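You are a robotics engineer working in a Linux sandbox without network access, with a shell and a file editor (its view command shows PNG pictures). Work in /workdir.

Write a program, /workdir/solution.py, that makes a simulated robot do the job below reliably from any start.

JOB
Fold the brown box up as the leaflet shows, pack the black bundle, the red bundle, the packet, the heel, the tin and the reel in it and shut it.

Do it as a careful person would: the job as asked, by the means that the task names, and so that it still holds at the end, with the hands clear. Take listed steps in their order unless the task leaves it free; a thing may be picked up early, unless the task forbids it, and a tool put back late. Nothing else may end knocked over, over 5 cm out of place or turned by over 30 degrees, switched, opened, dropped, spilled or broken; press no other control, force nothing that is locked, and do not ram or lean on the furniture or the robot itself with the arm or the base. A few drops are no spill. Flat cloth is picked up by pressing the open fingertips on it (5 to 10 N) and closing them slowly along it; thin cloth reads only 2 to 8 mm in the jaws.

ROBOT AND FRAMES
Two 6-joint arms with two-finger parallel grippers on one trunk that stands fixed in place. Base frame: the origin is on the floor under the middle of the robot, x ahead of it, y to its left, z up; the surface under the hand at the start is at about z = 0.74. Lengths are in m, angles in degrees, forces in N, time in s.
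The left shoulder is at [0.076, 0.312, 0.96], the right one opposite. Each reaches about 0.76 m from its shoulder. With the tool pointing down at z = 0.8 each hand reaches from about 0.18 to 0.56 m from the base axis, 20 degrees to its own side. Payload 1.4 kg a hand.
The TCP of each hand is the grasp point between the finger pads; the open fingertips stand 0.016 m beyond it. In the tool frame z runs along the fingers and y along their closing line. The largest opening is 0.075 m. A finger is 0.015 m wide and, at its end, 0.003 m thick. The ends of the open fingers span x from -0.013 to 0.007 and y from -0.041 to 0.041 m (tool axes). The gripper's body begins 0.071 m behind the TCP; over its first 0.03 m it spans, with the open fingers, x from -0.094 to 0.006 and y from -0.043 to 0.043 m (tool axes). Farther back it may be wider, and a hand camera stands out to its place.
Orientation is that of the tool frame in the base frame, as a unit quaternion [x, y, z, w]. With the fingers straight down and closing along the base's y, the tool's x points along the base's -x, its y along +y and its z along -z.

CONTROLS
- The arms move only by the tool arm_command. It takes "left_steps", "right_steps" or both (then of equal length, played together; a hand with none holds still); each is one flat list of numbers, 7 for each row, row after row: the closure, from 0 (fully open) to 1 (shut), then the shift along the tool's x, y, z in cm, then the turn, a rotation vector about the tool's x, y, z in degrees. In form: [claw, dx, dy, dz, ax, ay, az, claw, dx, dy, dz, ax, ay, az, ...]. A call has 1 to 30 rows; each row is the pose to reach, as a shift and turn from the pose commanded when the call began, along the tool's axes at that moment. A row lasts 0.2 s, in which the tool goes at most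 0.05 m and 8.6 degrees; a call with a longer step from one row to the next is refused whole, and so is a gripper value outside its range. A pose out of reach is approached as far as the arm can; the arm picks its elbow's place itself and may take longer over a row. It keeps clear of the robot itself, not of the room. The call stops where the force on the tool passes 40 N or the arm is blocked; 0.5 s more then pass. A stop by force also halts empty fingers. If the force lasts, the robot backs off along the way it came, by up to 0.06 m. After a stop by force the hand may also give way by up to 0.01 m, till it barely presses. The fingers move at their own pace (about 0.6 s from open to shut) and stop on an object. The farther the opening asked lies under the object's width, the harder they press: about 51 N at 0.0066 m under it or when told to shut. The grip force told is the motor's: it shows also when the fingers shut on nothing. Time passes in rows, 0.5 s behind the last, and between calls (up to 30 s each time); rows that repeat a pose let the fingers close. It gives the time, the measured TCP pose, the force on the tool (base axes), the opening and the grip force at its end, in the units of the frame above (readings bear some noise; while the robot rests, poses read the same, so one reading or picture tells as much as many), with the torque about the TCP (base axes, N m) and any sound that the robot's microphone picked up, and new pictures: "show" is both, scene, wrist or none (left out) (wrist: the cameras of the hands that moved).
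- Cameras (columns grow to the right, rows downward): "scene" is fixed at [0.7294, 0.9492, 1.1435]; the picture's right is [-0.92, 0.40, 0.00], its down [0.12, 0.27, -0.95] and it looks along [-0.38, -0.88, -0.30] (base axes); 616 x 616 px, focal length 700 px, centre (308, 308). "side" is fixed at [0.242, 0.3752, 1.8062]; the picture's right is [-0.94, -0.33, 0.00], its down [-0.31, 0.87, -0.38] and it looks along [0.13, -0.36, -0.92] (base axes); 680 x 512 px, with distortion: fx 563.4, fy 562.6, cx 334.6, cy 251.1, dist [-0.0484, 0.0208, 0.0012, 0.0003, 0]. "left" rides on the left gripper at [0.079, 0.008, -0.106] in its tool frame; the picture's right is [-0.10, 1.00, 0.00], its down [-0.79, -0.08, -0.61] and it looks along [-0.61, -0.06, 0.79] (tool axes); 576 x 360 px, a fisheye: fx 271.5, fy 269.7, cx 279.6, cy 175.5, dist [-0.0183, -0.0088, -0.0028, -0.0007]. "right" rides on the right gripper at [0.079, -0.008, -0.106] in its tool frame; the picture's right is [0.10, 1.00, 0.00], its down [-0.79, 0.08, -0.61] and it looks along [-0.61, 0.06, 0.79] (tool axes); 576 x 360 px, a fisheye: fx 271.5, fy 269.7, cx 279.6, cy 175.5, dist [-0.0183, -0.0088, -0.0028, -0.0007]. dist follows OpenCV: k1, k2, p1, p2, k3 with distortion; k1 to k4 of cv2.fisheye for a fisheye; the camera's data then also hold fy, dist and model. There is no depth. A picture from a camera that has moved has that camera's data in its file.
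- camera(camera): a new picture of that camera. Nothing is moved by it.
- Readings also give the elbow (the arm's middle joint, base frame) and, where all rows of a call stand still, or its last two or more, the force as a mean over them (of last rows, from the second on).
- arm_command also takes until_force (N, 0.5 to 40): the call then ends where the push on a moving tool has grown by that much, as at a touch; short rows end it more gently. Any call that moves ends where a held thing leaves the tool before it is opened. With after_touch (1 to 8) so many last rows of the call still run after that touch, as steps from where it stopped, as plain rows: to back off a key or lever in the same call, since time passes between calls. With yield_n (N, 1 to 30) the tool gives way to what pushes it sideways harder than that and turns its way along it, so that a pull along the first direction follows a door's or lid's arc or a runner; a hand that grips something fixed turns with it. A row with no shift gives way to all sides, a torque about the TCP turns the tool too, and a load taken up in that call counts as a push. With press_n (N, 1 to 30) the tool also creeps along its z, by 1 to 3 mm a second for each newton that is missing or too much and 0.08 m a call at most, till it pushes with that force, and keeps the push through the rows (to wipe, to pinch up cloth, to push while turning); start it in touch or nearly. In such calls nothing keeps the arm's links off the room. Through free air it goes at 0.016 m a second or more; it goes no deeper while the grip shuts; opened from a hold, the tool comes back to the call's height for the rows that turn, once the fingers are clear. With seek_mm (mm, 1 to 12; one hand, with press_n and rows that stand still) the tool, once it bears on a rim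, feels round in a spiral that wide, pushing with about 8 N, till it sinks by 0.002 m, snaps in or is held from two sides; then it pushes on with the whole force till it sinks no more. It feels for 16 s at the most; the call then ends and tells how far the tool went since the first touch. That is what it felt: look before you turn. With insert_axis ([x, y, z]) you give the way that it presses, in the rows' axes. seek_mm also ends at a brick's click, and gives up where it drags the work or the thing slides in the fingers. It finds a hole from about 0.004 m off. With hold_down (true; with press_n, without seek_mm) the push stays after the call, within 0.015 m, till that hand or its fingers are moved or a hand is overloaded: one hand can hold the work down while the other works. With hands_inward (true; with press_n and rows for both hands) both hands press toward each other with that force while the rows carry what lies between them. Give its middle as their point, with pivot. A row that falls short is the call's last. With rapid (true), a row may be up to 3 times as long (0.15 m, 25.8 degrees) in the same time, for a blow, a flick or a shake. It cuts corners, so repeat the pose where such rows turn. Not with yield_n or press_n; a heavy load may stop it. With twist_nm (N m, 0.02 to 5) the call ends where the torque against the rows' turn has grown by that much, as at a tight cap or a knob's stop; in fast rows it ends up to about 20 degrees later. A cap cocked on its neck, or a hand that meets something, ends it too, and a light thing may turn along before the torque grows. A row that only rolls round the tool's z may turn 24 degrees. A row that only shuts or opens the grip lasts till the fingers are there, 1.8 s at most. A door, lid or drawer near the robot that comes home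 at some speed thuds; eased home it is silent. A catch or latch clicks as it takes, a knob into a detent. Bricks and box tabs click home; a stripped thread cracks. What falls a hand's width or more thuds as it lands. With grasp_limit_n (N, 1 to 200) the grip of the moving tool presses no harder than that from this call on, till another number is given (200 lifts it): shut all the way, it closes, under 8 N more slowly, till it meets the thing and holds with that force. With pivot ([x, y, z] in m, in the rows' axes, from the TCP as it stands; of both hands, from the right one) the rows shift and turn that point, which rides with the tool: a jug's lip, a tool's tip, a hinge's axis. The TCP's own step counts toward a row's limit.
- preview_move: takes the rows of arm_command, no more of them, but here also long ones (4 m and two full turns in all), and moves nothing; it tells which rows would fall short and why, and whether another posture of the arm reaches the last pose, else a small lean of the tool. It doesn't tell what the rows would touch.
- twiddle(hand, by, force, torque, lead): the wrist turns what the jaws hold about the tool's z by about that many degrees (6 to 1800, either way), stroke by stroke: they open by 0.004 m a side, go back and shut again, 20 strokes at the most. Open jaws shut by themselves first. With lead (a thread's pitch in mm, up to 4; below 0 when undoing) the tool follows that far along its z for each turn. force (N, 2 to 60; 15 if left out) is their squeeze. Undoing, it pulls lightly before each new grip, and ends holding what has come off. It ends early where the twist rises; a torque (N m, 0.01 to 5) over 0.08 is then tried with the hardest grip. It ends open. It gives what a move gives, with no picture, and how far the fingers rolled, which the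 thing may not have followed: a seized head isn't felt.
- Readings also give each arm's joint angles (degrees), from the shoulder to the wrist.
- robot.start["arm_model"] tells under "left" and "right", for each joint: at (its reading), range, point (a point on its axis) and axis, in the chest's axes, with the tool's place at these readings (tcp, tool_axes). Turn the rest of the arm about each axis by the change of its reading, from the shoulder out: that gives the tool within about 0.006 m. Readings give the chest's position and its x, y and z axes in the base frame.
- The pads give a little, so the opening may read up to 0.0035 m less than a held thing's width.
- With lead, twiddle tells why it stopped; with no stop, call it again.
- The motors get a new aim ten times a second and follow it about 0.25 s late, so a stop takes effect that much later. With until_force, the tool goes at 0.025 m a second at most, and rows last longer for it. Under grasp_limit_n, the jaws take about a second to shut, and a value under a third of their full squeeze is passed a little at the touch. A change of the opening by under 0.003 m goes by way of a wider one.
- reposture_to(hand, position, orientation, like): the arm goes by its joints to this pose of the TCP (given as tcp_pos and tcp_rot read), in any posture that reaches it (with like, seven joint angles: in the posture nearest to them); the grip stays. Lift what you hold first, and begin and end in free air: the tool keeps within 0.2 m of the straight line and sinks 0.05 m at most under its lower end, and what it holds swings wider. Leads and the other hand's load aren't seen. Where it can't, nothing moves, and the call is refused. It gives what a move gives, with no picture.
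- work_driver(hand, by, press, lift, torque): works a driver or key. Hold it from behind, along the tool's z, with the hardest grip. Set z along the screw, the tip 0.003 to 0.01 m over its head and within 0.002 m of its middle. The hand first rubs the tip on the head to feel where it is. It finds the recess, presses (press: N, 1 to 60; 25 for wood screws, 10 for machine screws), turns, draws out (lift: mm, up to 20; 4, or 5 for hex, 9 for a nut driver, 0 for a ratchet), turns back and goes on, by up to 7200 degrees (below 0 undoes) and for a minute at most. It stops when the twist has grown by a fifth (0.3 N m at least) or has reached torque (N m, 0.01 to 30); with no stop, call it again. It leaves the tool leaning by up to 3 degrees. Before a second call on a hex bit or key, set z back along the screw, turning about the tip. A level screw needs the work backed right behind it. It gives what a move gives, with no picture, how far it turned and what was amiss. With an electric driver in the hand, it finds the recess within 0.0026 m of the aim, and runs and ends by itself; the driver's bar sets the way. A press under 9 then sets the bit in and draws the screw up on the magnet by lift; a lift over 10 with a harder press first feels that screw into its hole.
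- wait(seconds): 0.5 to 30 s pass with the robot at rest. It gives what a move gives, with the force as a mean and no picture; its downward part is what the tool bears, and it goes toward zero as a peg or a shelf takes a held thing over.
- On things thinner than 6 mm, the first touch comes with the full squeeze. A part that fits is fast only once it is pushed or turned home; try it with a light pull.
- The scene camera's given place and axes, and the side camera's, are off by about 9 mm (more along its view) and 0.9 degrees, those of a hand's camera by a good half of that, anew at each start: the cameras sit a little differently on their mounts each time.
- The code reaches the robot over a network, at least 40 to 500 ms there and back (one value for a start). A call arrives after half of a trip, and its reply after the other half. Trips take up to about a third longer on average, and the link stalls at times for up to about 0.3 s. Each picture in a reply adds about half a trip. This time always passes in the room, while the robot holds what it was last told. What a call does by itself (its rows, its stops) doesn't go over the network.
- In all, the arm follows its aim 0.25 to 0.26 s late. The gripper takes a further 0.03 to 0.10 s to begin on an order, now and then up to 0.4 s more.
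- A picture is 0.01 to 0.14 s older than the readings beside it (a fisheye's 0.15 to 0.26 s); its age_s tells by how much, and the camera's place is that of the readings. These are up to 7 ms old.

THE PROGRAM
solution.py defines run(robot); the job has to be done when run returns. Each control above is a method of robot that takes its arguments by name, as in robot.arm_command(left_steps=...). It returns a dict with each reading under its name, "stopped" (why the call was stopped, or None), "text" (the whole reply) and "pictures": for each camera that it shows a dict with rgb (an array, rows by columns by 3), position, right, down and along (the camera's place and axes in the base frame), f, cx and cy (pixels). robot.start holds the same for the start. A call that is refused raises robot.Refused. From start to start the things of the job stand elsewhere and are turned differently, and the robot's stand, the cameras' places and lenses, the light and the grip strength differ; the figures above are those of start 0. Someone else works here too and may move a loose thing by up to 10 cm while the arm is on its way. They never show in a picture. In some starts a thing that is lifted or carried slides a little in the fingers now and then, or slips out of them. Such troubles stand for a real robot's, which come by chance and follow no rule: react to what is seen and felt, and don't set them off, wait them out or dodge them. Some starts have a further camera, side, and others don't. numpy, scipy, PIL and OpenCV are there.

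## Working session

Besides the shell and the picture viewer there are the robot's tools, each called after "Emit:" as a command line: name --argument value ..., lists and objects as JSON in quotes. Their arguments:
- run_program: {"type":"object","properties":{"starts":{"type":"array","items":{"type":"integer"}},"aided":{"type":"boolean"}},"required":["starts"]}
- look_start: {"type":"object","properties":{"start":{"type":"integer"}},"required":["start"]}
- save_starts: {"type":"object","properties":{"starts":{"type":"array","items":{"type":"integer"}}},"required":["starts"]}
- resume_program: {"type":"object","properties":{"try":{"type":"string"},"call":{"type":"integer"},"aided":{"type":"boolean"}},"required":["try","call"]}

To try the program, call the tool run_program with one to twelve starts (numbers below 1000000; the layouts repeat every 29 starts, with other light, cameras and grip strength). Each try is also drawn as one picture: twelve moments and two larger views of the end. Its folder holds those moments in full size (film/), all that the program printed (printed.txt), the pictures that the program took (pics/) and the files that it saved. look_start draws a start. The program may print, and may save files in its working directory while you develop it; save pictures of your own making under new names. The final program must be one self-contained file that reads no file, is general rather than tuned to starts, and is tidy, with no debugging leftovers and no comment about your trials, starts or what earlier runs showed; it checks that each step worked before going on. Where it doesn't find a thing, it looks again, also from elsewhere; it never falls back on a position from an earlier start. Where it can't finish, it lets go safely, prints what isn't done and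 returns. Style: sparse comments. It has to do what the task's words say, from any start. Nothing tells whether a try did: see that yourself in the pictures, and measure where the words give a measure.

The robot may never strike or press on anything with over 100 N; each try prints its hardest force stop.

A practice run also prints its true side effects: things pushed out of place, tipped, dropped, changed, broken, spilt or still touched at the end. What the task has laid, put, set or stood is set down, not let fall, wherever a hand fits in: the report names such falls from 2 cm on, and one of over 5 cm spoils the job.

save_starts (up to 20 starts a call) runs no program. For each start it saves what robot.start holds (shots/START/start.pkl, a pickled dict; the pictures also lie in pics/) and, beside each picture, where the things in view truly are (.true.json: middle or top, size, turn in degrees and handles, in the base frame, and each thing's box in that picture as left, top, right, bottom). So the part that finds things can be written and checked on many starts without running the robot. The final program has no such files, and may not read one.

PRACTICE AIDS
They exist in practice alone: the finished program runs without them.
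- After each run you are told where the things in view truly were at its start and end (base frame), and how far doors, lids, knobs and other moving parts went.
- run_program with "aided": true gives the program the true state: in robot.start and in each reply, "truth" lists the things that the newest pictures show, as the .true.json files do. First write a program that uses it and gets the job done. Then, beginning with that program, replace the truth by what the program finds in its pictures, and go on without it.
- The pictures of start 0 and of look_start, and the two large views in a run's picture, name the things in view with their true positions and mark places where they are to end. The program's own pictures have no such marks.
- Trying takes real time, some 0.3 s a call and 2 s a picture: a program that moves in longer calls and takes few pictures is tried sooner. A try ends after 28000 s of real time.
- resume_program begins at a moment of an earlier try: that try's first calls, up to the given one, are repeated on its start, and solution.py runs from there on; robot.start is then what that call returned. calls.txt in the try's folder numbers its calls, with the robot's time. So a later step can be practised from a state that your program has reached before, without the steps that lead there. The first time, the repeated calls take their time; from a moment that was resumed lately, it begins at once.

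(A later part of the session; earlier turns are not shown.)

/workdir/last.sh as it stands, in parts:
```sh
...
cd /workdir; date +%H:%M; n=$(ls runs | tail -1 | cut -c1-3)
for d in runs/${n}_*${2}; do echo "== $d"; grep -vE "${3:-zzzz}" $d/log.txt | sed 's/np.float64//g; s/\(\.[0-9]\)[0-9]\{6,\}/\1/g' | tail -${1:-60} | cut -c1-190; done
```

Emit:
run_program --starts '[4,21,14,7,1,13,19,25,6,20]' --aided true

```text
start 4: the program ran to its end; ended at 1435 s after 633 calls; force stops 1, the hardest at 40 N; side effects: none; picture: runs/088_start4/film.png
truly, at the start (base frame, m): brown box middle [0.391, 0.046, 0.741], turned -108.0 degrees; black bundle middle [0.586, 0.332, 0.75], turned 157.0 degrees; brown box inside top [0.393, 0.045, 0.743], turned -108.0 degrees; red bundle middle [0.274, -0.235, 0.75], turned 85.0 degrees; packet middle [0.477, 0.256, 0.751], turned -82.0 degrees; heel middle [0.649, -0.241, 0.751], turned -158.0 degrees; tin middle [0.277, -0.151, 0.75], turned 81.0 degrees; reel middle [0.566, 0.236, 0.755], turned -17.0 degrees; brown box right side middle [0.35, -0.079, 0.741], turned to 0.0 degrees (shut 90.0, open 0.0); brown box right front ear middle [0.251, -0.046, 0.741], turned to -0.0 degrees (shut 90.0, open 0.0); brown box right back ear middle [0.449, -0.111, 0.741], turned to 0.0 degrees (shut 90.0, open 0.0); brown box front wall middle [0.292, 0.078, 0.741], turned to -0.0 degrees (shut 90.0, open 0.0); brown box wall top middle [0.266, 0.087, 0.741], turned to -0.0 degrees (shut 90.0, open 0.0); brown box back wall middle [0.49, 0.014, 0.741], turned to -0.0 degrees (shut 90.0, open 0.0); brown box inner wall middle [0.24, 0.095, 0.741], turned to -0.0 degrees (shut 90.0, open 0.0); brown box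 right lid wing middle [0.549, -0.133, 0.741], turned to 0.0 degrees (shut 90.0, open 0.0)
truly, at the end (base frame, m): brown box middle [0.41, -0.005, 0.741], turned -63.0 degrees; black bundle middle [0.396, 0.019, 0.753], turned 117.0 degrees; brown box inside top [0.411, -0.005, 0.743], turned -63.0 degrees; red bundle middle [0.421, -0.021, 0.753], turned 115.0 degrees; packet middle [0.351, 0.048, 0.754], turned 29.0 degrees; heel middle [0.413, -0.081, 0.754], turned 26.0 degrees; tin middle [0.472, -0.053, 0.753], turned 179.0 degrees; reel middle [0.406, 0.07, 0.758], turned -55.0 degrees; brown box right front ear middle [0.378, -0.109, 0.766], turned to 89.6 degrees (shut 90.0, open 0.0); brown box left side middle [0.361, 0.089, 0.766], turned to 89.7 degrees (shut 90.0, open 0.0); brown box left lid wing middle [0.368, 0.087, 0.768], turned to 91.2 degrees (shut 90.0, open 0.0); brown box wall top middle [0.342, -0.04, 0.791], turned to 78.3 degrees (shut 90.0, open 0.0); brown box left back ear middle [0.441, 0.1, 0.766], turned to 89.4 degrees (shut 90.0, open 0.0); brown box right side middle [0.458, -0.1, 0.766], turned to 89.7 degrees (shut 90.0, open 0.0); brown box right lid wing middle [0.46, -0.094, 0.768], turned to 90.5 degrees (shut 90.0, open 0.0); brown box front wall middle [0.339, -0.042, 0.766], turned to 89.5 degrees (shut 90.0, open 0.0)
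truly, parts that move: brown box right side turns from 90 (shut) to 0 (open) degrees: 0 at the start, 0 to 143 on the way, 89.7 at the end; brown box right front ear turns from 90 (shut) to 0 (open) degrees: -0 at the start, -19.2 to 145.4 on the way, 89.6 at the end; brown box right back ear turns from 90 (shut) to 0 (open) degrees: 0 at the start, -19.2 to 167.1 on the way, 90.9 at the end; brown box front wall turns from 90 (shut) to 0 (open) degrees: -0 at the start, -0 to 90.6 on the way, 89.5 at the end; brown box wall top turns from 90 (shut) to 0 (open) degrees: -0 at the start, -0 to 98.4 on the way, 78.3 at the end; brown box back wall turns from 90 (shut) to 0 (open) degrees: -0 at the start, -0.6 to 90.6 on the way, 87.3 at the end; brown box inner wall turns from 90 (shut) to 0 (open) degrees: -0 at the start, -0 to 110.5 on the way, 100.7 at the end; brown box right lid wing turns from 90 (shut) to 0 (open) degrees: 0 at the start, 0 to 159 on the way, 90.5 at the end
END ok back=nan lid=nan flap=nan
calls 633 pics 214 real 1315 cpu 139 start 04:52:04

start 21: the program ran to its end; ended at 1394 s after 643 calls; force stops 0; side effects: none; picture: runs/088_start21/film.png
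truly, at the start (base frame, m): brown box middle [0.394, -0.002, 0.741], turned -96.0 degrees; black bundle middle [0.225, 0.202, 0.75], turned 173.0 degrees; brown box inside top [0.396, -0.003, 0.743], turned -96.0 degrees; red bundle middle [0.304, -0.284, 0.75], turned -173.0 degrees; packet middle [0.641, 0.213, 0.751], turned -156.0 degrees; heel middle [0.625, -0.238, 0.751], turned -136.0 degrees; tin middle [0.526, -0.244, 0.75], turned 45.0 degrees; reel middle [0.408, 0.204, 0.755], turned 3.0 degrees; brown box right front ear middle [0.276, -0.121, 0.741], turned to -0.0 degrees (shut 90.0, open 0.0); brown box right side middle [0.38, -0.133, 0.741], turned to 0.0 degrees (shut 90.0, open 0.0); brown box front wall middle [0.291, 0.009, 0.741], turned to -0.0 degrees (shut 90.0, open 0.0); brown box wall top middle [0.263, 0.012, 0.741], turned to -0.0 degrees (shut 90.0, open 0.0); brown box right back ear middle [0.483, -0.144, 0.741], turned to 0.0 degrees (shut 90.0, open 0.0); brown box inner wall middle [0.236, 0.015, 0.741], turned to -0.0 degrees (shut 90.0, open 0.0); brown box back wall middle [0.497, -0.013, 0.741], turned to -0.0 degrees (shut 90.0, open 0.0); grey heel lift middle [0.592, 0.68, 0.744], turned -94.0 degrees
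truly, at the end (base frame, m): brown box middle [0.405, -0.005, 0.741], turned -61.0 degrees; black bundle middle [0.391, 0.012, 0.753], turned -56.0 degrees; brown box inside top [0.406, -0.004, 0.743], turned -61.0 degrees; red bundle middle [0.418, -0.024, 0.753], turned -60.0 degrees; packet middle [0.345, 0.04, 0.754], turned -150.0 degrees; heel middle [0.412, -0.078, 0.754], turned 29.0 degrees; tin middle [0.467, -0.045, 0.753], turned 142.0 degrees; reel middle [0.401, 0.065, 0.758], turned -88.0 degrees; brown box right front ear middle [0.376, -0.109, 0.766], turned to 89.6 degrees (shut 90.0, open 0.0); brown box left lid wing middle [0.359, 0.087, 0.768], turned to 90.2 degrees (shut 90.0, open 0.0); brown box left side middle [0.353, 0.089, 0.766], turned to 89.7 degrees (shut 90.0, open 0.0); brown box wall top middle [0.338, -0.042, 0.791], turned to 79.5 degrees (shut 90.0, open 0.0); brown box left back ear middle [0.432, 0.101, 0.766], turned to 89.6 degrees (shut 90.0, open 0.0); brown box right side middle [0.456, -0.098, 0.766], turned to 89.7 degrees (shut 90.0, open 0.0); brown box right lid wing middle [0.458, -0.092, 0.768], turned to 89.7 degrees (shut 90.0, open 0.0); brown box front wall middle [0.335, -0.043, 0.766], turned to 89.5 degrees (shut 90.0, open 0.0)
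truly, parts that move: brown box right front ear turns from 90 (shut) to 0 (open) degrees: -0 at the start, -25.5 to 148.2 on the way, 89.6 at the end; brown box right side turns from 90 (shut) to 0 (open) degrees: 0 at the start, 0 to 145.3 on the way, 89.7 at the end; brown box front wall turns from 90 (shut) to 0 (open) degrees: -0 at the start, -0 to 90.7 on the way, 89.5 at the end; brown box wall top turns from 90 (shut) to 0 (open) degrees: -0 at the start, -0 to 98.3 on the way, 79.5 at the end; brown box right back ear turns from 90 (shut) to 0 (open) degrees: 0 at the start, -25.5 to 163.5 on the way, 91.7 at the end; brown box inner wall turns from 90 (shut) to 0 (open) degrees: -0 at the start, -0 to 110.6 on the way, 99.6 at the end; brown box back wall turns from 90 (shut) to 0 (open) degrees: -0 at the start, -0.7 to 90.6 on the way, 87.3 at the end; brown box left front ear turns from 90 (shut) to 0 (open) degrees: -0 at the start, -41.9 to 150.8 on the way, 89.6 at the end
END ok back=nan lid=nan flap=nan
calls 643 pics 215 real 1309 cpu 143 start 04:51:36

start 14: the program ran to its end; ended at 1643 s after 696 calls; force stops 2, the hardest at 40 N; side effects: none; picture: runs/088_start14/film.png
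truly, at the start (base frame, m): brown box middle [0.372, -0.05, 0.741], turned -87.0 degrees; black bundle middle [0.31, 0.175, 0.75], turned 49.0 degrees; brown box inside top [0.373, -0.049, 0.743], turned -87.0 degrees; red bundle middle [0.593, -0.351, 0.75], turned 178.0 degrees; packet middle [0.531, 0.132, 0.751], turned 16.0 degrees; heel middle [0.513, -0.257, 0.751], turned 14.0 degrees; tin middle [0.375, -0.325, 0.75], turned 39.0 degrees; reel middle [0.673, 0.118, 0.755], turned 134.0 degrees; yellow duster middle [0.323, -0.677, 0.74]; brown box right front ear middle [0.275, -0.187, 0.741], turned to -0.0 degrees (shut 90.0, open 0.0); brown box right side middle [0.38, -0.18, 0.741], turned to 0.0 degrees (shut 90.0, open 0.0); brown box left front ear middle [0.259, 0.075, 0.741], turned to -0.0 degrees (shut 90.0, open 0.0); brown box left side middle [0.364, 0.081, 0.741], turned to 0.0 degrees (shut 90.0, open 0.0); grey heel lift middle [0.592, 0.63, 0.744], turned -94.0 degrees
truly, at the end (base frame, m): brown box middle [0.405, -0.004, 0.741], turned -62.0 degrees; black bundle middle [0.396, 0.02, 0.753], turned 117.0 degrees; brown box inside top [0.407, -0.003, 0.743], turned -62.0 degrees; red bundle middle [0.419, -0.021, 0.753], turned -63.0 degrees; packet middle [0.349, 0.049, 0.754], turned 32.0 degrees; heel middle [0.413, -0.077, 0.754], turned -154.0 degrees; tin middle [0.467, -0.045, 0.753], turned 135.0 degrees; reel middle [0.403, 0.074, 0.758], turned 92.0 degrees; brown box right front ear middle [0.375, -0.108, 0.766], turned to 89.6 degrees (shut 90.0, open 0.0); brown box wall top middle [0.339, -0.04, 0.791], turned to 79.6 degrees (shut 90.0, open 0.0); brown box left lid wing middle [0.361, 0.089, 0.768], turned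 to 87.9 degrees (shut 90.0, open 0.0); brown box left side middle [0.355, 0.09, 0.766], turned to 89.8 degrees (shut 90.0, open 0.0); brown box right side middle [0.456, -0.097, 0.766], turned to 90.1 degrees (shut 90.0, open 0.0); brown box right lid wing middle [0.458, -0.091, 0.768], turned to 91.3 degrees (shut 90.0, open 0.0); brown box left back ear middle [0.434, 0.102, 0.766], turned to 90.5 degrees (shut 90.0, open 0.0); brown box front wall middle [0.336, -0.041, 0.766], turned to 89.5 degrees (shut 90.0, open 0.0)
truly, parts that move: brown box right front ear turns from 90 (shut) to 0 (open) degrees: -0 at the start, -12.7 to 146.9 on the way, 89.6 at the end; brown box right side turns from 90 (shut) to 0 (open) degrees: 0 at the start, 0 to 140.6 on the way, 90.1 at the end; brown box left front ear turns from 90 (shut) to 0 (open) degrees: -0 at the start, -35.1 to 151.4 on the way, 89.6 at the end; brown box left side turns from 90 (shut) to 0 (open) degrees: 0 at the start, 0 to 148.3 on the way, 89.8 at the end; brown box front wall turns from 90 (shut) to 0 (open) degrees: -0 at the start, -0 to 90.7 on the way, 89.5 at the end; brown box wall top turns from 90 (shut) to 0 (open) degrees: -0 at the start, -0 to 98.7 on the way, 79.6 at the end; brown box right back ear turns from 90 (shut) to 0 (open) degrees: 0 at the start, -12.7 to 165.9 on the way, 90.1 at the end; brown box inner wall turns from 90 (shut) to 0 (open) degrees: -0 at the start, -0 to 113 on the way, 99.5 at the end
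END ok back=nan lid=nan flap=nan
calls 696 pics 240 real 1504 cpu 154 start 04:51:06

start 7: the program ran to its end; ended at 310 s after 187 calls; force stops 0; side effects: none; picture: runs/088_start7/film.png
truly, at the start (base frame, m): brown box middle [0.41, -0.048, 0.741], turned -116.0 degrees; black bundle middle [0.661, 0.072, 0.75], turned -74.0 degrees; brown box inside top [0.412, -0.049, 0.743], turned -116.0 degrees; red bundle middle [0.295, -0.308, 0.75], turned -157.0 degrees; packet middle [0.394, 0.188, 0.751], turned -21.0 degrees; heel middle [0.389, -0.306, 0.751], turned -108.0 degrees; tin middle [0.665, -0.325, 0.75], turned 37.0 degrees; reel middle [0.206, 0.162, 0.755], turned -60.0 degrees; brown box inner wall middle [0.267, 0.02, 0.741], turned to -0.0 degrees (shut 90.0, open 0.0); brown box right side middle [0.353, -0.167, 0.741], turned to 0.0 degrees (shut 90.0, open 0.0); brown box wall top middle [0.291, 0.008, 0.741], turned to -0.0 degrees (shut 90.0, open 0.0); brown box front wall middle [0.316, -0.004, 0.741], turned to -0.0 degrees (shut 90.0, open 0.0); brown box right back ear middle [0.447, -0.211, 0.741], turned to 0.0 degrees (shut 90.0, open 0.0); brown box right front ear middle [0.259, -0.121, 0.741], turned to -0.0 degrees (shut 90.0, open 0.0); brown box left front ear middle [0.372, 0.115, 0.741], turned to -0.0 degrees (shut 90.0, open 0.0); brown box left side middle [0.467, 0.07, 0.741], turned to 0.0 degrees (shut 90.0, open 0.0)
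truly, at the end (base frame, m): brown box middle [0.354, -0.035, 0.742], turned -93.0 degrees; black bundle middle [0.399, 0.174, 0.75], turned -111.0 degrees; brown box inside top [0.356, -0.035, 0.743], turned -93.0 degrees; red bundle middle [0.295, -0.308, 0.75], turned -157.0 degrees; packet middle [0.302, 0.187, 0.751], turned 1.0 degrees; heel middle [0.389, -0.306, 0.751], turned -108.0 degrees; tin middle [0.665, -0.325, 0.75], turned 37.0 degrees; reel middle [0.438, 0.204, 0.755], turned -140.0 degrees; brown box left side middle [0.361, 0.096, 0.741], turned to -0.0 degrees (shut 90.0, open 0.0); brown box left back ear middle [0.464, 0.091, 0.742], turned to 0.0 degrees (shut 90.0, open 0.0); brown box left front ear middle [0.256, 0.101, 0.742], turned to 0.0 degrees (shut 90.0, open 0.0); brown box left lid wing middle [0.565, 0.076, 0.742], turned to 0.0 degrees (shut 90.0, open 0.0); brown box back wall middle [0.458, -0.04, 0.741], turned to -0.0 degrees (shut 90.0, open 0.0); brown box front wall middle [0.251, -0.03, 0.742], turned to 0.0 degrees (shut 90.0, open 0.0); brown box wall top middle [0.223, -0.029, 0.742], turned to -0.0 degrees (shut 90.0, open 0.0); brown box right side middle [0.348, -0.166, 0.742], turned to 0.0 degrees (shut 90.0, open 0.0)
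truly, parts that move: brown box inner wall turns from 90 (shut) to 0 (open) degrees: -0 at the start, -0 to -0 on the way, -0 at the end; brown box right side turns from 90 (shut) to 0 (open) degrees: 0 at the start, 0 to 0 on the way, 0 at the end; brown box wall top turns from 90 (shut) to 0 (open) degrees: -0 at the start, -0 to -0 on the way, -0 at the end; brown box front wall turns from 90 (shut) to 0 (open) degrees: -0 at the start, -0 to -0 on the way, 0 at the end; brown box right back ear turns from 90 (shut) to 0 (open) degrees: 0 at the start, 0 to 0 on the way, -0 at the end; brown box right front ear turns from 90 (shut) to 0 (open) degrees: -0 at the start, -0 to -0 on the way, 0 at the end; brown box left front ear turns from 90 (shut) to 0 (open) degrees: -0 at the start, -0 to -0 on the way, 0 at the end; brown box left side turns from 90 (shut) to 0 (open) degrees: 0 at the start, 0 to 0 on the way, -0 at the end
OOPS Failed('the black bundle could not be moved') ['stages:2199', 'prepare:1782', 'clear_away:1771', 'bring:1694']
calls 187 pics 69 real 347 cpu 46 start 04:51:09

start 1: the program ran to its end; ended at 1418 s after 673 calls; force stops 1, the hardest at 40 N; side effects: none; picture: runs/088_start1/film.png
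truly, at the start (base frame, m): brown box middle [0.348, -0.038, 0.741], turned -92.0 degrees; black bundle middle [0.369, 0.207, 0.75], turned -24.0 degrees; brown box inside top [0.35, -0.038, 0.743], turned -92.0 degrees; red bundle middle [0.331, -0.277, 0.75], turned -60.0 degrees; packet middle [0.477, 0.202, 0.751], turned 97.0 degrees; heel middle [0.486, -0.264, 0.751], turned 123.0 degrees; tin middle [0.668, -0.215, 0.75], turned 133.0 degrees; reel middle [0.226, 0.195, 0.755], turned -160.0 degrees; brown box right side middle [0.343, -0.169, 0.741], turned to 0.0 degrees (shut 90.0, open 0.0); brown box left side middle [0.353, 0.093, 0.741], turned to 0.0 degrees (shut 90.0, open 0.0); brown box left front ear middle [0.248, 0.097, 0.741], turned to -0.0 degrees (shut 90.0, open 0.0); brown box right back ear middle [0.446, -0.173, 0.741], turned to 0.0 degrees (shut 90.0, open 0.0); brown box right front ear middle [0.238, -0.165, 0.741], turned to -0.0 degrees (shut 90.0, open 0.0); brown box left back ear middle [0.456, 0.089, 0.741], turned to 0.0 degrees (shut 90.0, open 0.0); brown box back wall middle [0.452, -0.042, 0.741], turned to -0.0 degrees (shut 90.0, open 0.0); brown box front wall middle [0.244, -0.034, 0.741], turned to -0.0 degrees (shut 90.0, open 0.0)
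truly, at the end (base frame, m): brown box middle [0.389, -0.011, 0.741], turned -67.0 degrees; black bundle middle [0.382, 0.014, 0.753], turned -67.0 degrees; brown box inside top [0.391, -0.011, 0.743], turned -67.0 degrees; red bundle middle [0.401, -0.025, 0.753], turned -67.0 degrees; packet middle [0.336, 0.041, 0.754], turned -156.0 degrees; heel middle [0.382, -0.079, 0.754], turned -157.0 degrees; tin middle [0.44, -0.058, 0.753], turned -132.0 degrees; reel middle [0.391, 0.059, 0.758], turned 158.0 degrees; brown box left lid wing middle [0.503, 0.148, 0.825], turned to 90.4 degrees (shut 90.0, open 0.0); brown box right front ear middle [0.35, -0.113, 0.767], turned to 89.6 degrees (shut 90.0, open 0.0); brown box left side middle [0.347, 0.087, 0.766], turned to 88.8 degrees (shut 90.0, open 0.0); brown box left back ear middle [0.424, 0.09, 0.767], turned to 97.8 degrees (shut 90.0, open 0.0); brown box right side middle [0.432, -0.11, 0.766], turned to 88.9 degrees (shut 90.0, open 0.0); brown box wall top middle [0.32, -0.041, 0.791], turned to 80.4 degrees (shut 90.0, open 0.0); brown box front wall middle [0.317, -0.043, 0.766], turned to 89.5 degrees (shut 90.0, open 0.0); brown box inner wall middle [0.323, -0.04, 0.768], turned to 98.6 degrees (shut 90.0, open 0.0)
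truly, parts that move: brown box right side turns from 90 (shut) to 0 (open) degrees: 0 at the start, 0 to 143.7 on the way, 88.9 at the end; brown box left side turns from 90 (shut) to 0 (open) degrees: 0 at the start, 0 to 152.4 on the way, 88.8 at the end; brown box left front ear turns from 90 (shut) to 0 (open) degrees: -0 at the start, -50.7 to 151.2 on the way, 89.6 at the end; brown box right back ear turns from 90 (shut) to 0 (open) degrees: 0 at the start, -21 to 167.9 on the way, 89.1 at the end; brown box right front ear turns from 90 (shut) to 0 (open) degrees: -0 at the start, -21 to 146.9 on the way, 89.6 at the end; brown box left back ear turns from 90 (shut) to 0 (open) degrees: 0 at the start, -50.6 to 172 on the way, 97.8 at the end; brown box back wall turns from 90 (shut) to 0 (open) degrees: -0 at the start, -0.7 to 36.6 on the way, 19.5 at the end; brown box front wall turns from 90 (shut) to 0 (open) degrees: -0 at the start, -0 to 90.7 on the way, 89.5 at the end
OOPS Failed('the lid does not stay shut') ['stages:2202', 'close:2029', 'ensure:1942']
calls 673 pics 227 real 1331 cpu 152 start 04:51:37

start 13: the program ran to its end; ended at 1267 s after 585 calls; force stops 1, the hardest at 40 N; side effects: none; picture: runs/088_start13/film.png
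truly, at the start (base frame, m): brown box middle [0.316, 0.055, 0.741], turned -98.0 degrees; black bundle middle [0.276, 0.274, 0.75], turned -156.0 degrees; brown box inside top [0.318, 0.054, 0.743], turned -98.0 degrees; red bundle middle [0.614, -0.212, 0.75], turned 37.0 degrees; packet middle [0.55, 0.284, 0.751], turned 4.0 degrees; heel middle [0.493, -0.164, 0.751], turned -13.0 degrees; tin middle [0.34, -0.16, 0.75], turned 156.0 degrees; reel middle [0.508, 0.22, 0.755], turned -61.0 degrees; yellow duster middle [0.273, -0.577, 0.74]; pink sock middle [0.54, -0.682, 0.743]; brown box left front ear middle [0.231, 0.2, 0.741], turned to -0.0 degrees (shut 90.0, open 0.0); brown box left side middle [0.335, 0.184, 0.741], turned to 0.0 degrees (shut 90.0, open 0.0)
truly, at the end (base frame, m): brown box middle [0.389, 0.006, 0.741], turned -64.0 degrees; black bundle middle [0.381, 0.03, 0.753], turned -61.0 degrees; brown box inside top [0.391, 0.006, 0.743], turned -64.0 degrees; red bundle middle [0.402, -0.012, 0.753], turned 113.0 degrees; packet middle [0.338, 0.057, 0.754], turned 26.0 degrees; heel middle [0.396, -0.076, 0.754], turned 23.0 degrees; tin middle [0.451, -0.039, 0.753], turned -59.0 degrees; reel middle [0.392, 0.076, 0.758], turned -106.0 degrees; brown box left lid wing middle [0.494, 0.168, 0.829], turned to 91.9 degrees (shut 90.0, open 0.0); brown box left side middle [0.343, 0.102, 0.766], turned to 89.1 degrees (shut 90.0, open 0.0); brown box right front ear middle [0.354, -0.097, 0.766], turned to 89.6 degrees (shut 90.0, open 0.0); brown box left back ear middle [0.421, 0.109, 0.766], turned to 94.0 degrees (shut 90.0, open 0.0); brown box right side middle [0.435, -0.091, 0.766], turned to 89.5 degrees (shut 90.0, open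 0.0); brown box wall top middle [0.321, -0.027, 0.791], turned to 82.5 degrees (shut 90.0, open 0.0); brown box lid flap middle [0.584, 0.099, 0.884], turned to 74.5 degrees (shut 90.0, open 0.0); brown box left front ear middle [0.287, 0.043, 0.766], turned to 89.6 degrees (shut 90.0, open 0.0)
truly, parts that move: brown box left front ear turns from 90 (shut) to 0 (open) degrees: -0 at the start, -44.2 to 147.7 on the way, 89.6 at the end; brown box left side turns from 90 (shut) to 0 (open) degrees: 0 at the start, 0 to 150.5 on the way, 89.1 at the end; brown box left back ear turns from 90 (shut) to 0 (open) degrees: 0 at the start, -44.1 to 163.3 on the way, 94 at the end; brown box right side turns from 90 (shut) to 0 (open) degrees: 0 at the start, 0 to 142.6 on the way, 89.5 at the end; brown box right back ear turns from 90 (shut) to 0 (open) degrees: 0 at the start, -18 to 167.8 on the way, 93 at the end; brown box front wall turns from 90 (shut) to 0 (open) degrees: -0 at the start, -0 to 90.6 on the way, 89.5 at the end; brown box wall top turns from 90 (shut) to 0 (open) degrees: -0 at the start, -0 to 98.6 on the way, 82.5 at the end; brown box right front ear turns from 90 (shut) to 0 (open) degrees: -0 at the start, -18.1 to 149.3 on the way, 89.6 at the end
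OOPS Failed('the lid does not stay shut') ['stages:2202', 'close:2029', 'ensure:1942']
calls 585 pics 209 real 1203 cpu 137 start 04:51:09

start 19: the program ran to its end; ended at 1103 s after 542 calls; force stops 1, the hardest at 40 N; side effects: none; picture: runs/088_start19/film.png
truly, at the start (base frame, m): brown box middle [0.377, -0.077, 0.741], turned -73.0 degrees; black bundle middle [0.255, 0.158, 0.75], turned 124.0 degrees; brown box inside top [0.378, -0.077, 0.743], turned -73.0 degrees; red bundle middle [0.264, -0.337, 0.75], turned 143.0 degrees; packet middle [0.587, 0.159, 0.751], turned -19.0 degrees; heel middle [0.612, -0.233, 0.751], turned -81.0 degrees; tin middle [0.554, -0.32, 0.75], turned 46.0 degrees; reel middle [0.39, 0.211, 0.755], turned -130.0 degrees; brown box left front ear middle [0.238, 0.018, 0.741], turned to -0.0 degrees (shut 90.0, open 0.0); brown box left side middle [0.339, 0.048, 0.741], turned to 0.0 degrees (shut 90.0, open 0.0); brown box right front ear middle [0.314, -0.233, 0.741], turned to -0.0 degrees (shut 90.0, open 0.0); brown box front wall middle [0.277, -0.107, 0.741], turned to -0.0 degrees (shut 90.0, open 0.0); brown box right side middle [0.414, -0.203, 0.741], turned to 0.0 degrees (shut 90.0, open 0.0); brown box left back ear middle [0.438, 0.078, 0.741], turned to 0.0 degrees (shut 90.0, open 0.0); brown box wall top middle [0.251, -0.115, 0.741], turned to -0.0 degrees (shut 90.0, open 0.0); brown box inner wall middle [0.224, -0.123, 0.741], turned to -0.0 degrees (shut 90.0, open 0.0)
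truly, at the end (base frame, m): brown box middle [0.345, -0.02, 0.741], turned -118.0 degrees; black bundle middle [0.361, 0.052, 0.782], turned -28.0 degrees; brown box inside top [0.347, -0.021, 0.743], turned -118.0 degrees; red bundle middle [0.264, -0.337, 0.75], turned 143.0 degrees; packet middle [0.587, 0.159, 0.751], turned -19.0 degrees; heel middle [0.612, -0.233, 0.751], turned -81.0 degrees; tin middle [0.554, -0.32, 0.75], turned 46.0 degrees; reel middle [0.49, 0.196, 0.755], turned 178.0 degrees; brown box left side middle [0.395, 0.075, 0.766], turned to 89.6 degrees (shut 90.0, open 0.0); brown box left front ear middle [0.314, 0.084, 0.766], turned to 89.6 degrees (shut 90.0, open 0.0); brown box left back ear middle [0.446, 0.017, 0.766], turned to 97.5 degrees (shut 90.0, open 0.0); brown box wall top middle [0.278, 0.016, 0.791], turned to 81.2 degrees (shut 90.0, open 0.0); brown box inner wall middle [0.281, 0.014, 0.767], turned to 97.8 degrees (shut 90.0, open 0.0); brown box front wall middle [0.275, 0.017, 0.766], turned to 89.5 degrees (shut 90.0, open 0.0); brown box left lid wing middle [0.535, -0.005, 0.833], turned to 91.0 degrees (shut 90.0, open 0.0); brown box right lid wing middle [0.441, -0.185, 0.833], turned to 90.9 degrees (shut 90.0, open 0.0)
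truly, parts that move: brown box left front ear turns from 90 (shut) to 0 (open) degrees: -0 at the start, -56.4 to 151.3 on the way, 89.6 at the end; brown box left side turns from 90 (shut) to 0 (open) degrees: 0 at the start, 0 to 154 on the way, 89.6 at the end; brown box right front ear turns from 90 (shut) to 0 (open) degrees: -0 at the start, -9.7 to 146.5 on the way, 89.6 at the end; brown box front wall turns from 90 (shut) to 0 (open) degrees: -0 at the start, -0 to 90.6 on the way, 89.5 at the end; brown box right side turns from 90 (shut) to 0 (open) degrees: 0 at the start, 0 to 139.2 on the way, 89.5 at the end; brown box left back ear turns from 90 (shut) to 0 (open) degrees: 0 at the start, -56.3 to 167.3 on the way, 97.5 at the end; brown box wall top turns from 90 (shut) to 0 (open) degrees: -0 at the start, -0 to 98.5 on the way, 81.2 at the end; brown box inner wall turns from 90 (shut) to 0 (open) degrees: -0 at the start, -0 to 110.4 on the way, 97.8 at the end
OOPS Failed('the black bundle could not be moved') ['stages:2201', 'fill:2007', '_pk2:2184', 'pack:1801', 'bring:1694']
calls 542 pics 195 real 1049 cpu 107 start 04:52:03

start 25: the program ran to its end; ended at 1488 s after 684 calls; force stops 0; side effects: none; picture: runs/088_start25/film.png
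truly, at the start (base frame, m): brown box middle [0.388, -0.047, 0.741], turned -106.0 degrees; black bundle middle [0.23, 0.19, 0.75], turned 12.0 degrees; brown box inside top [0.39, -0.047, 0.743], turned -106.0 degrees; red bundle middle [0.362, -0.312, 0.75], turned 141.0 degrees; packet middle [0.479, 0.174, 0.751], turned 108.0 degrees; heel middle [0.523, -0.315, 0.751], turned 99.0 degrees; tin middle [0.236, -0.285, 0.75], turned -116.0 degrees; reel middle [0.379, 0.213, 0.755], turned -145.0 degrees; brown box left front ear middle [0.323, 0.108, 0.741], turned to -0.0 degrees (shut 90.0, open 0.0); brown box front wall middle [0.288, -0.018, 0.741], turned to -0.0 degrees (shut 90.0, open 0.0); brown box left side middle [0.424, 0.079, 0.741], turned to 0.0 degrees (shut 90.0, open 0.0); brown box wall top middle [0.261, -0.011, 0.741], turned to -0.0 degrees (shut 90.0, open 0.0); brown box inner wall middle [0.235, -0.003, 0.741], turned to -0.0 degrees (shut 90.0, open 0.0); brown box right side middle [0.352, -0.173, 0.741], turned to 0.0 degrees (shut 90.0, open 0.0); brown box right front ear middle [0.251, -0.144, 0.741], turned to -0.0 degrees (shut 90.0, open 0.0); brown box right back ear middle [0.451, -0.201, 0.741], turned to 0.0 degrees (shut 90.0, open 0.0)
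truly, at the end (base frame, m): brown box middle [0.39, -0.01, 0.741], turned -61.0 degrees; black bundle middle [0.381, 0.015, 0.753], turned 117.0 degrees; brown box inside top [0.392, -0.009, 0.743], turned -61.0 degrees; red bundle middle [0.404, -0.023, 0.753], turned 119.0 degrees; heel middle [0.394, -0.087, 0.754], turned -151.0 degrees; tin middle [0.443, -0.052, 0.753], turned -69.0 degrees; reel middle [0.388, 0.066, 0.758], turned -166.0 degrees; brown box wall top middle [0.324, -0.047, 0.791], turned to 81.3 degrees (shut 90.0, open 0.0); brown box left lid wing middle [0.346, 0.081, 0.768], turned to 90.5 degrees (shut 90.0, open 0.0); brown box left side middle [0.339, 0.083, 0.766], turned to 89.7 degrees (shut 90.0, open 0.0); brown box right side middle [0.442, -0.104, 0.766], turned to 89.7 degrees (shut 90.0, open 0.0); brown box left back ear middle [0.419, 0.096, 0.766], turned to 89.4 degrees (shut 90.0, open 0.0); brown box right lid wing middle [0.444, -0.097, 0.768], turned to 90.8 degrees (shut 90.0, open 0.0); brown box front wall middle [0.321, -0.048, 0.766], turned to 89.5 degrees (shut 90.0, open 0.0); brown box inner wall middle [0.327, -0.045, 0.767], turned to 97.7 degrees (shut 90.0, open 0.0); brown box lid flap middle [0.331, -0.043, 0.764], turned to 84.8 degrees (shut 90.0, open 0.0)
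truly, parts that move: brown box left front ear turns from 90 (shut) to 0 (open) degrees: -0 at the start, -70.1 to 150.2 on the way, 89.6 at the end; brown box front wall turns from 90 (shut) to 0 (open) degrees: -0 at the start, -0 to 90.6 on the way, 89.5 at the end; brown box left side turns from 90 (shut) to 0 (open) degrees: 0 at the start, 0 to 158.2 on the way, 89.7 at the end; brown box wall top turns from 90 (shut) to 0 (open) degrees: -0 at the start, -0 to 98.5 on the way, 81.3 at the end; brown box inner wall turns from 90 (shut) to 0 (open) degrees: -0 at the start, -0 to 109.6 on the way, 97.7 at the end; brown box right side turns from 90 (shut) to 0 (open) degrees: 0 at the start, 0 to 139.4 on the way, 89.7 at the end; brown box right front ear turns from 90 (shut) to 0 (open) degrees: -0 at the start, -10.1 to 147.8 on the way, 89.6 at the end; brown box right back ear turns from 90 (shut) to 0 (open) degrees: 0 at the start, -10.1 to 170 on the way, 95.3 at the end
END ok back=nan lid=nan flap=85
calls 684 pics 223 real 1385 cpu 142 start 04:51:08

start 6: the program ran to its end; ended at 1507 s after 728 calls; force stops 0; side effects: none; picture: runs/088_start6/film.png
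truly, at the start (base frame, m): brown box middle [0.373, -0.061, 0.741], turned -88.0 degrees; black bundle middle [0.293, 0.175, 0.75], turned 0.0 degrees; brown box inside top [0.375, -0.061, 0.743], turned -88.0 degrees; red bundle middle [0.227, -0.31, 0.75], turned -134.0 degrees; packet middle [0.394, 0.253, 0.751], turned 173.0 degrees; heel middle [0.452, -0.282, 0.751], turned 110.0 degrees; tin middle [0.352, -0.281, 0.75], turned 88.0 degrees; reel middle [0.513, 0.194, 0.755], turned -148.0 degrees; brown box left front ear middle [0.265, 0.067, 0.741], turned to -0.0 degrees (shut 90.0, open 0.0); brown box left side middle [0.37, 0.07, 0.741], turned to 0.0 degrees (shut 90.0, open 0.0); brown box left back ear middle [0.473, 0.073, 0.741], turned to 0.0 degrees (shut 90.0, open 0.0); brown box front wall middle [0.269, -0.064, 0.741], turned to -0.0 degrees (shut 90.0, open 0.0); brown box wall top middle [0.242, -0.065, 0.741], turned to -0.0 degrees (shut 90.0, open 0.0); brown box inner wall middle [0.214, -0.065, 0.741], turned to -0.0 degrees (shut 90.0, open 0.0); yellow duster middle [0.273, -0.626, 0.74]; brown box back wall middle [0.477, -0.058, 0.741], turned to -0.0 degrees (shut 90.0, open 0.0)
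truly, at the end (base frame, m): brown box middle [0.393, -0.013, 0.741], turned -62.0 degrees; black bundle middle [0.384, 0.01, 0.753], turned 117.0 degrees; brown box inside top [0.394, -0.012, 0.743], turned -62.0 degrees; red bundle middle [0.408, -0.023, 0.753], turned -62.0 degrees; heel middle [0.398, -0.081, 0.754], turned -151.0 degrees; tin middle [0.456, -0.051, 0.753], turned -174.0 degrees; reel middle [0.391, 0.061, 0.758], turned 171.0 degrees; brown box right front ear middle [0.362, -0.116, 0.766], turned to 89.6 degrees (shut 90.0, open 0.0); brown box left lid wing middle [0.349, 0.08, 0.768], turned to 90.5 degrees (shut 90.0, open 0.0); brown box left side middle [0.343, 0.082, 0.766], turned to 89.7 degrees (shut 90.0, open 0.0); brown box wall top middle [0.326, -0.048, 0.791], turned to 79.9 degrees (shut 90.0, open 0.0); brown box left back ear middle [0.423, 0.093, 0.766], turned to 89.4 degrees (shut 90.0, open 0.0); brown box right side middle [0.443, -0.107, 0.766], turned to 89.7 degrees (shut 90.0, open 0.0); brown box right lid wing middle [0.445, -0.1, 0.768], turned to 90.7 degrees (shut 90.0, open 0.0); brown box front wall middle [0.323, -0.05, 0.766], turned to 89.5 degrees (shut 90.0, open 0.0); brown box inner wall middle [0.329, -0.046, 0.768], turned to 99.1 degrees (shut 90.0, open 0.0)
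truly, parts that move: brown box left front ear turns from 90 (shut) to 0 (open) degrees: -0 at the start, -41.8 to 148.6 on the way, 89.6 at the end; brown box left side turns from 90 (shut) to 0 (open) degrees: 0 at the start, 0 to 150 on the way, 89.7 at the end; brown box left back ear turns from 90 (shut) to 0 (open) degrees: 0 at the start, -41.8 to 167.2 on the way, 89.4 at the end; brown box front wall turns from 90 (shut) to 0 (open) degrees: -0 at the start, -0 to 90.6 on the way, 89.5 at the end; brown box wall top turns from 90 (shut) to 0 (open) degrees: -0 at the start, -0 to 97.8 on the way, 79.9 at the end; brown box inner wall turns from 90 (shut) to 0 (open) degrees: -0 at the start, -0 to 109.8 on the way, 99.1 at the end; brown box back wall turns from 90 (shut) to 0 (open) degrees: -0 at the start, -0.6 to 90.7 on the way, 87.3 at the end; brown box right front ear turns from 90 (shut) to 0 (open) degrees: -0 at the start, -27.9 to 147.2 on the way, 89.6 at the end
END ok back=nan lid=nan flap=nan
calls 728 pics 250 real 1471 cpu 167 start 04:51:36

start 20: the program ran to its end; ended at 1357 s after 676 calls; force stops 1, the hardest at 40 N; side effects: none; picture: runs/088_start20/film.png
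truly, at the start (base frame, m): brown box middle [0.375, -0.068, 0.741], turned -100.0 degrees; black bundle middle [0.246, 0.162, 0.75], turned 114.0 degrees; brown box inside top [0.377, -0.069, 0.743], turned -100.0 degrees; red bundle middle [0.286, -0.375, 0.75], turned 101.0 degrees; packet middle [0.429, 0.123, 0.751], turned -164.0 degrees; heel middle [0.511, -0.302, 0.751], turned -174.0 degrees; tin middle [0.307, -0.296, 0.75], turned -68.0 degrees; reel middle [0.423, 0.192, 0.755], turned -59.0 degrees; brown box right side middle [0.352, -0.197, 0.741], turned to 0.0 degrees (shut 90.0, open 0.0); brown box right front ear middle [0.249, -0.179, 0.741], turned to -0.0 degrees (shut 90.0, open 0.0); brown box left front ear middle [0.295, 0.079, 0.741], turned to -0.0 degrees (shut 90.0, open 0.0); brown box right back ear middle [0.454, -0.215, 0.741], turned to 0.0 degrees (shut 90.0, open 0.0); brown box wall top middle [0.245, -0.045, 0.741], turned to -0.0 degrees (shut 90.0, open 0.0); brown box front wall middle [0.273, -0.05, 0.741], turned to -0.0 degrees (shut 90.0, open 0.0); brown box inner wall middle [0.219, -0.04, 0.741], turned to -0.0 degrees (shut 90.0, open 0.0); brown box left side middle [0.398, 0.061, 0.741], turned to 0.0 degrees (shut 90.0, open 0.0)
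truly, at the end (base frame, m): brown box middle [0.386, -0.017, 0.741], turned -67.0 degrees; black bundle middle [0.378, 0.009, 0.753], turned 110.0 degrees; brown box inside top [0.387, -0.017, 0.743], turned -67.0 degrees; red bundle middle [0.397, -0.031, 0.753], turned 115.0 degrees; packet middle [0.331, 0.038, 0.754], turned -157.0 degrees; heel middle [0.386, -0.093, 0.754], turned 21.0 degrees; tin middle [0.443, -0.062, 0.753], turned 27.0 degrees; reel middle [0.388, 0.052, 0.758], turned -157.0 degrees; brown box left lid wing middle [0.496, 0.141, 0.829], turned to 90.8 degrees (shut 90.0, open 0.0); brown box right side middle [0.428, -0.116, 0.766], turned to 88.8 degrees (shut 90.0, open 0.0); brown box left side middle [0.344, 0.081, 0.766], turned to 89.2 degrees (shut 90.0, open 0.0); brown box wall top middle [0.316, -0.047, 0.791], turned to 78.9 degrees (shut 90.0, open 0.0); brown box left back ear middle [0.421, 0.084, 0.766], turned to 97.1 degrees (shut 90.0, open 0.0); brown box front wall middle [0.313, -0.048, 0.766], turned to 89.5 degrees (shut 90.0, open 0.0); brown box inner wall middle [0.319, -0.046, 0.768], turned to 100.1 degrees (shut 90.0, open 0.0); brown box left front ear middle [0.286, 0.024, 0.766], turned to 89.6 degrees (shut 90.0, open 0.0)
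truly, parts that move: brown box right side turns from 90 (shut) to 0 (open) degrees: 0 at the start, 0 to 142 on the way, 88.8 at the end; brown box right front ear turns from 90 (shut) to 0 (open) degrees: -0 at the start, -16.5 to 147.3 on the way, 89.6 at the end; brown box left front ear turns from 90 (shut) to 0 (open) degrees: -0 at the start, -43.5 to 148.6 on the way, 89.6 at the end; brown box right back ear turns from 90 (shut) to 0 (open) degrees: 0 at the start, -16.4 to 166.2 on the way, 97.6 at the end; brown box wall top turns from 90 (shut) to 0 (open) degrees: -0 at the start, -0 to 98 on the way, 78.9 at the end; brown box front wall turns from 90 (shut) to 0 (open) degrees: -0 at the start, -0 to 90.7 on the way, 89.5 at the end; brown box inner wall turns from 90 (shut) to 0 (open) degrees: -0 at the start, -0 to 111.1 on the way, 100.1 at the end; brown box left side turns from 90 (shut) to 0 (open) degrees: 0 at the start, 0 to 150.4 on the way, 89.2 at the end
OOPS Failed('the lid does not stay shut') ['stages:2202', 'close:2029', 'ensure:1942']
calls 676 pics 228 real 1332 cpu 154 start 04:51:34
```

```bash
cd /workdir; for d in runs/088_*; do echo "== $d"; grep -E "RECOVER|STOP|OOPS" $d/log.txt | sed 's/np.float64//g' | cut -c1-165 | uniq -f2 | head -9; done; tail -22 runs/088_start7/log.txt | cut -c1-150;  tail -12 runs/088_start19/log.txt | cut -c1-150
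```

```text
== runs/088_start1
   STOP 165 ['left'] stopped in row 4 (left hand): the held thing left the tool; the commanded pose i [456. 111.   7.]
   STOP 182 ['left'] stopped in row 4 (left hand): the held thing left the tool; the commanded pose i [459. 110.  12.]
   STOP 199 ['left'] stopped in row 4 (left hand): the held thing left the tool; the commanded pose i [458. 110.   6.]
   STOP 214 ['left'] stopped in row 1 (left hand): the held thing left the tool; the commanded pose i [453. 114.   4.]
   STOP 225 ['left'] stopped in row 3 (left hand): the held thing left the tool; the commanded pose i [452. 108.   5.]
   STOP 275 ['right'] stopped in row 2 (right hand): the force on the tool passed its limit at 40 N (t [ 447. -160.    2.]
   STOP 632 ['right']  row 13 (row 13: the arm would meet the robot's body; short by 0.009 m and 0.0 d [290. -12.  66.]
  RECOVER 632 the left arm cannot reach [552. 223. 845.] ['lower_lid', 'travel', 'go', 'move', 'plan', 'rows']
   STOP 643 ['right']  row 13 (row 13: the arm would meet the robot's body; short by 0.009 m and 0.0 d [289. -11.  68.]
== runs/088_start13
   STOP 138 ['left'] stopped in row 3 (left hand): the held thing left the tool; the commanded pose i [444. 164.   2.]
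   STOP 139 ['left', 'right'] stopped in row 2 (left hand): the held thing left the tool; the commanded pose i [443. 167.   2.] [350. -38.   7.]
   STOP 140 ['left', 'right'] stopped in row 2 (left hand): the held thing left the tool; the commanded pose i [444. 169.   3.] [350. -38.   7.]
   STOP 288 ['left'] stopped in row 2 (left hand): the force on the tool passed its limit at 40 N (th [280.  50.   5.]
   STOP 544 ['right']  row 12 (row 12: the arm would meet the robot's body; short by 0.006 m and 0.0 d [288.  -6.  73.]
  RECOVER 544 the left arm cannot reach [544. 233. 849.] ['lower_lid', 'travel', 'go', 'move', 'plan', 'rows']
   STOP 555 ['right']  row 13 (row 13: the arm would meet the robot's body; short by 0.012 m and 0.0 d [290.  -4.  70.]
  RECOVER 555 the left arm cannot reach [546. 232. 850.] ['lower_lid', 'travel', 'go', 'move', 'plan', 'rows']
   STOP 566 ['right']  row 13 (row 13: the arm would meet the robot's body; short by 0.014 m and 0.0 d [290.  -5.  73.]
== runs/088_start14
   STOP 185 ['right'] stopped in row 2 (right hand): the force on the tool passed its limit at 40 N (t [ 451. -171.    4.]
   STOP 296 ['left'] stopped in row 2 (right hand): the force on the tool passed its limit at 40 N (t [277. -13.   5.]
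   STOP 410 ['left'] stopped in row 1 (left hand): the held thing left the tool; the commanded pose i [507. 188.  32.]
  RECOVER 414 the left hand missed its grip ['bring', 'set_down', 'check_grip']
== runs/088_start19
   STOP 149 ['left'] stopped in row 4 (left hand): the held thing left the tool; the commanded pose i [449.  99.   6.]
   STOP 164 ['left'] stopped in row 1 (left hand): the held thing left the tool; the commanded pose i [450. 104.   4.]
   STOP 175 ['left'] stopped in row 3 (left hand): the held thing left the tool; the commanded pose i [446. 103.   3.]
   STOP 319 ['left'] stopped in row 2 (left hand): the held thing left the tool; the commanded pose i [296. -22.  22.]
   STOP 327 ['left'] stopped in row 2 (left hand): the force on the tool passed its limit at 40 N (th [286. -16.   5.]
   STOP 436 ['left'] stopped in row 11 (left hand): the held thing left the tool; the commanded pose  [356.   4.  75.]
  RECOVER 440 the left hand missed its grip ['bring', 'set_down', 'check_grip']
OOPS Failed('the black bundle could not be moved') ['stages:2201', 'fill:2007', '_pk2:2184', 'pack:1801', 'bring:1694']
== runs/088_start20
   STOP 197 ['right'] stopped in row 3 (right hand): the held thing left the tool; the commanded pose  [ 457. -170.    6.]
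   STOP 214 ['right'] stopped in row 5 (right hand): the held thing left the tool; the commanded pose  [ 462. -165.   13.]
   STOP 228 ['right'] stopped in row 3 (right hand): the held thing left the tool; the commanded pose  [ 456. -164.    4.]
   STOP 230 ['right'] stopped in row 1 (right hand): the held thing left the tool; the commanded pose  [ 456. -166.    4.]
   STOP 344 ['left'] stopped in row 2 (left hand): the held thing left the tool; the commanded pose i [302. -16.  32.]
   STOP 346 ['left'] stopped in row 3 (left hand): the held thing left the tool; the commanded pose i [300. -17.  27.]
   STOP 359 ['left'] stopped in row 2 (right hand): the force on the tool passed its limit at 40 N (t [283.  -1.   6.]
   STOP 635 ['right']  row 12 (row 12: the arm would meet the robot's body; short by 0.003 m and 0.0 d [286. -21.  71.]
  RECOVER 635 the left arm cannot reach [549. 212. 850.] ['lower_lid', 'travel', 'go', 'move', 'plan', 'rows']
== runs/088_start21
   STOP 194 ['right'] stopped in row 3 (right hand): the held thing left the tool; the commanded pose  [ 449. -154.    3.]
   STOP 575 ['right']  row 16 (row 16: the arm would meet the robot's body; short by 0.011 m and 0.0 d [299. -17.  45.]
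== runs/088_start25
   STOP 167 ['left'] stopped in row 3 (left hand): the held thing left the tool; the commanded pose i [469. 100.   7.]
   STOP 203 ['left'] stopped in row 3 (left hand): the held thing left the tool; the commanded pose i [469. 105.   4.]
   STOP 616 ['right']  row 13 (row 13: the arm would meet the robot's body; short by 0.012 m and 0.0 d [297. -26.  68.]
== runs/088_start4
   STOP 270 ['left'] stopped in row 3 (left hand): the held thing left the tool; the commanded pose i [296.  41.  23.]
   STOP 277 ['left'] stopped in row 2 (left hand): the force on the tool passed its limit at 40 N (th [280.  50.   6.]
== runs/088_start6
   STOP 127 ['left'] stopped in row 3 (left hand): the held thing left the tool; the commanded pose i [446. 121.   3.]
   STOP 165 ['right'] stopped in row 3 (right hand): the held thing left the tool; the commanded pose  [ 450. -149.    2.]
   STOP 166 ['left', 'right'] stopped in row 2 (right hand): the held thing left the tool; the commanded pose  [355.  47.   6.] [ 451. -152.    3.]
  RECOVER 250 the left hand missed its grip ['ensure', 'front', 'front_up', 'raise_front', 'check_grip']
== runs/088_start7
OOPS Failed('the black bundle could not be moved') ['stages:2199', 'prepare:1782', 'clear_away:1771', 'bring:1694']
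#74 look calibrate lr n173 s0.99 box err [0, 0, 0] -0 
#83 drag left reel g59.9/74.8 (410,-48) y-26 t0 
#91 pick left reel g32.6/74.8 (410,-48) y-26 t0 
#96 set_down left g41.5/74.8 (410,-48) y-26 t0 
#102 pick left packet g39.6/74.8 (410,-48) y-26 t0 
#107 set_down left g48.3/74.8 (410,-48) y-26 t0 
#110 look prepare lr n175 s0.99 box err [0, 0, 0] 0 
#114 look slide_blank lr n70 s0.97 box err [0, -1, 0] -0 
#121 look slide_blank lr n53 s1.00 box err [-2, -1, 0] 0 
#129 look slide_blank lr n58 s1.00 box err [-2, -1, 0] -1 
#129 slide_blank  g0.0/0.0 (360,-31) y-1 t0 
#140 look prepare lr n181 s1.00 box err [-1, 0, 0] -1 
#152 drag left black bundle g0.0/74.9 (354,-35) y-3 t0 
#157 pick left black bundle g59.4/74.9 (354,-35) y-3 t0 
#162 pick left black bundle g59.3/74.9 (354,-35) y-3 t0 
#167 pick left black bundle g59.4/74.9 (354,-35) y-3 t0 
#172 pick left black bundle g59.7/74.9 (354,-35) y-3 t0 
#177 pick left black bundle g59.4/74.9 (354,-35) y-3 t0 
#182 pick left black bundle g59.5/74.9 (354,-35) y-3 t0 
#187 pick left black bundle g59.7/74.9 (354,-35) y-3 t0 
OOPS Failed('the black bundle could not be moved') ['stages:2199', 'prepare:1782', 'clear_away:1771', 'bring:1694']
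calls 187 pics 69 real 347 cpu 46 start 04:51:09
#439 look slot lr n125 s0.93 box err [-3, 0, 0] 1 Lfear=90(-6)
#440 !! set_down the left hand missed its grip (345,-20) y-28 t0 top=81 inner=98 front=90 Lside=90 Lbear=98 Lfear=90 back=27 Rbear=99
  RECOVER 440 the left hand missed its grip ['bring', 'set_down', 'check_grip']
#458 drag left black bundle g0.0/74.7 (345,-20) y-28 t0 
#472 drag left black bundle g0.0/74.7 (345,-20) y-28 t0 
#486 drag left black bundle g0.0/74.7 (345,-20) y-28 t0 
#500 drag left black bundle g0.0/74.7 (345,-20) y-28 t0 
#514 drag left black bundle g0.2/74.7 (345,-20) y-28 t0 
#528 drag left black bundle g0.0/74.7 (345,-20) y-28 t0 
#542 drag left black bundle g0.0/74.7 (345,-20) y-28 t0 
OOPS Failed('the black bundle could not be moved') ['stages:2201', 'fill:2007', '_pk2:2184', 'pack:1801', 'bring:1694']
calls 542 pics 195 real 1049 cpu 107 start 04:52:03
```

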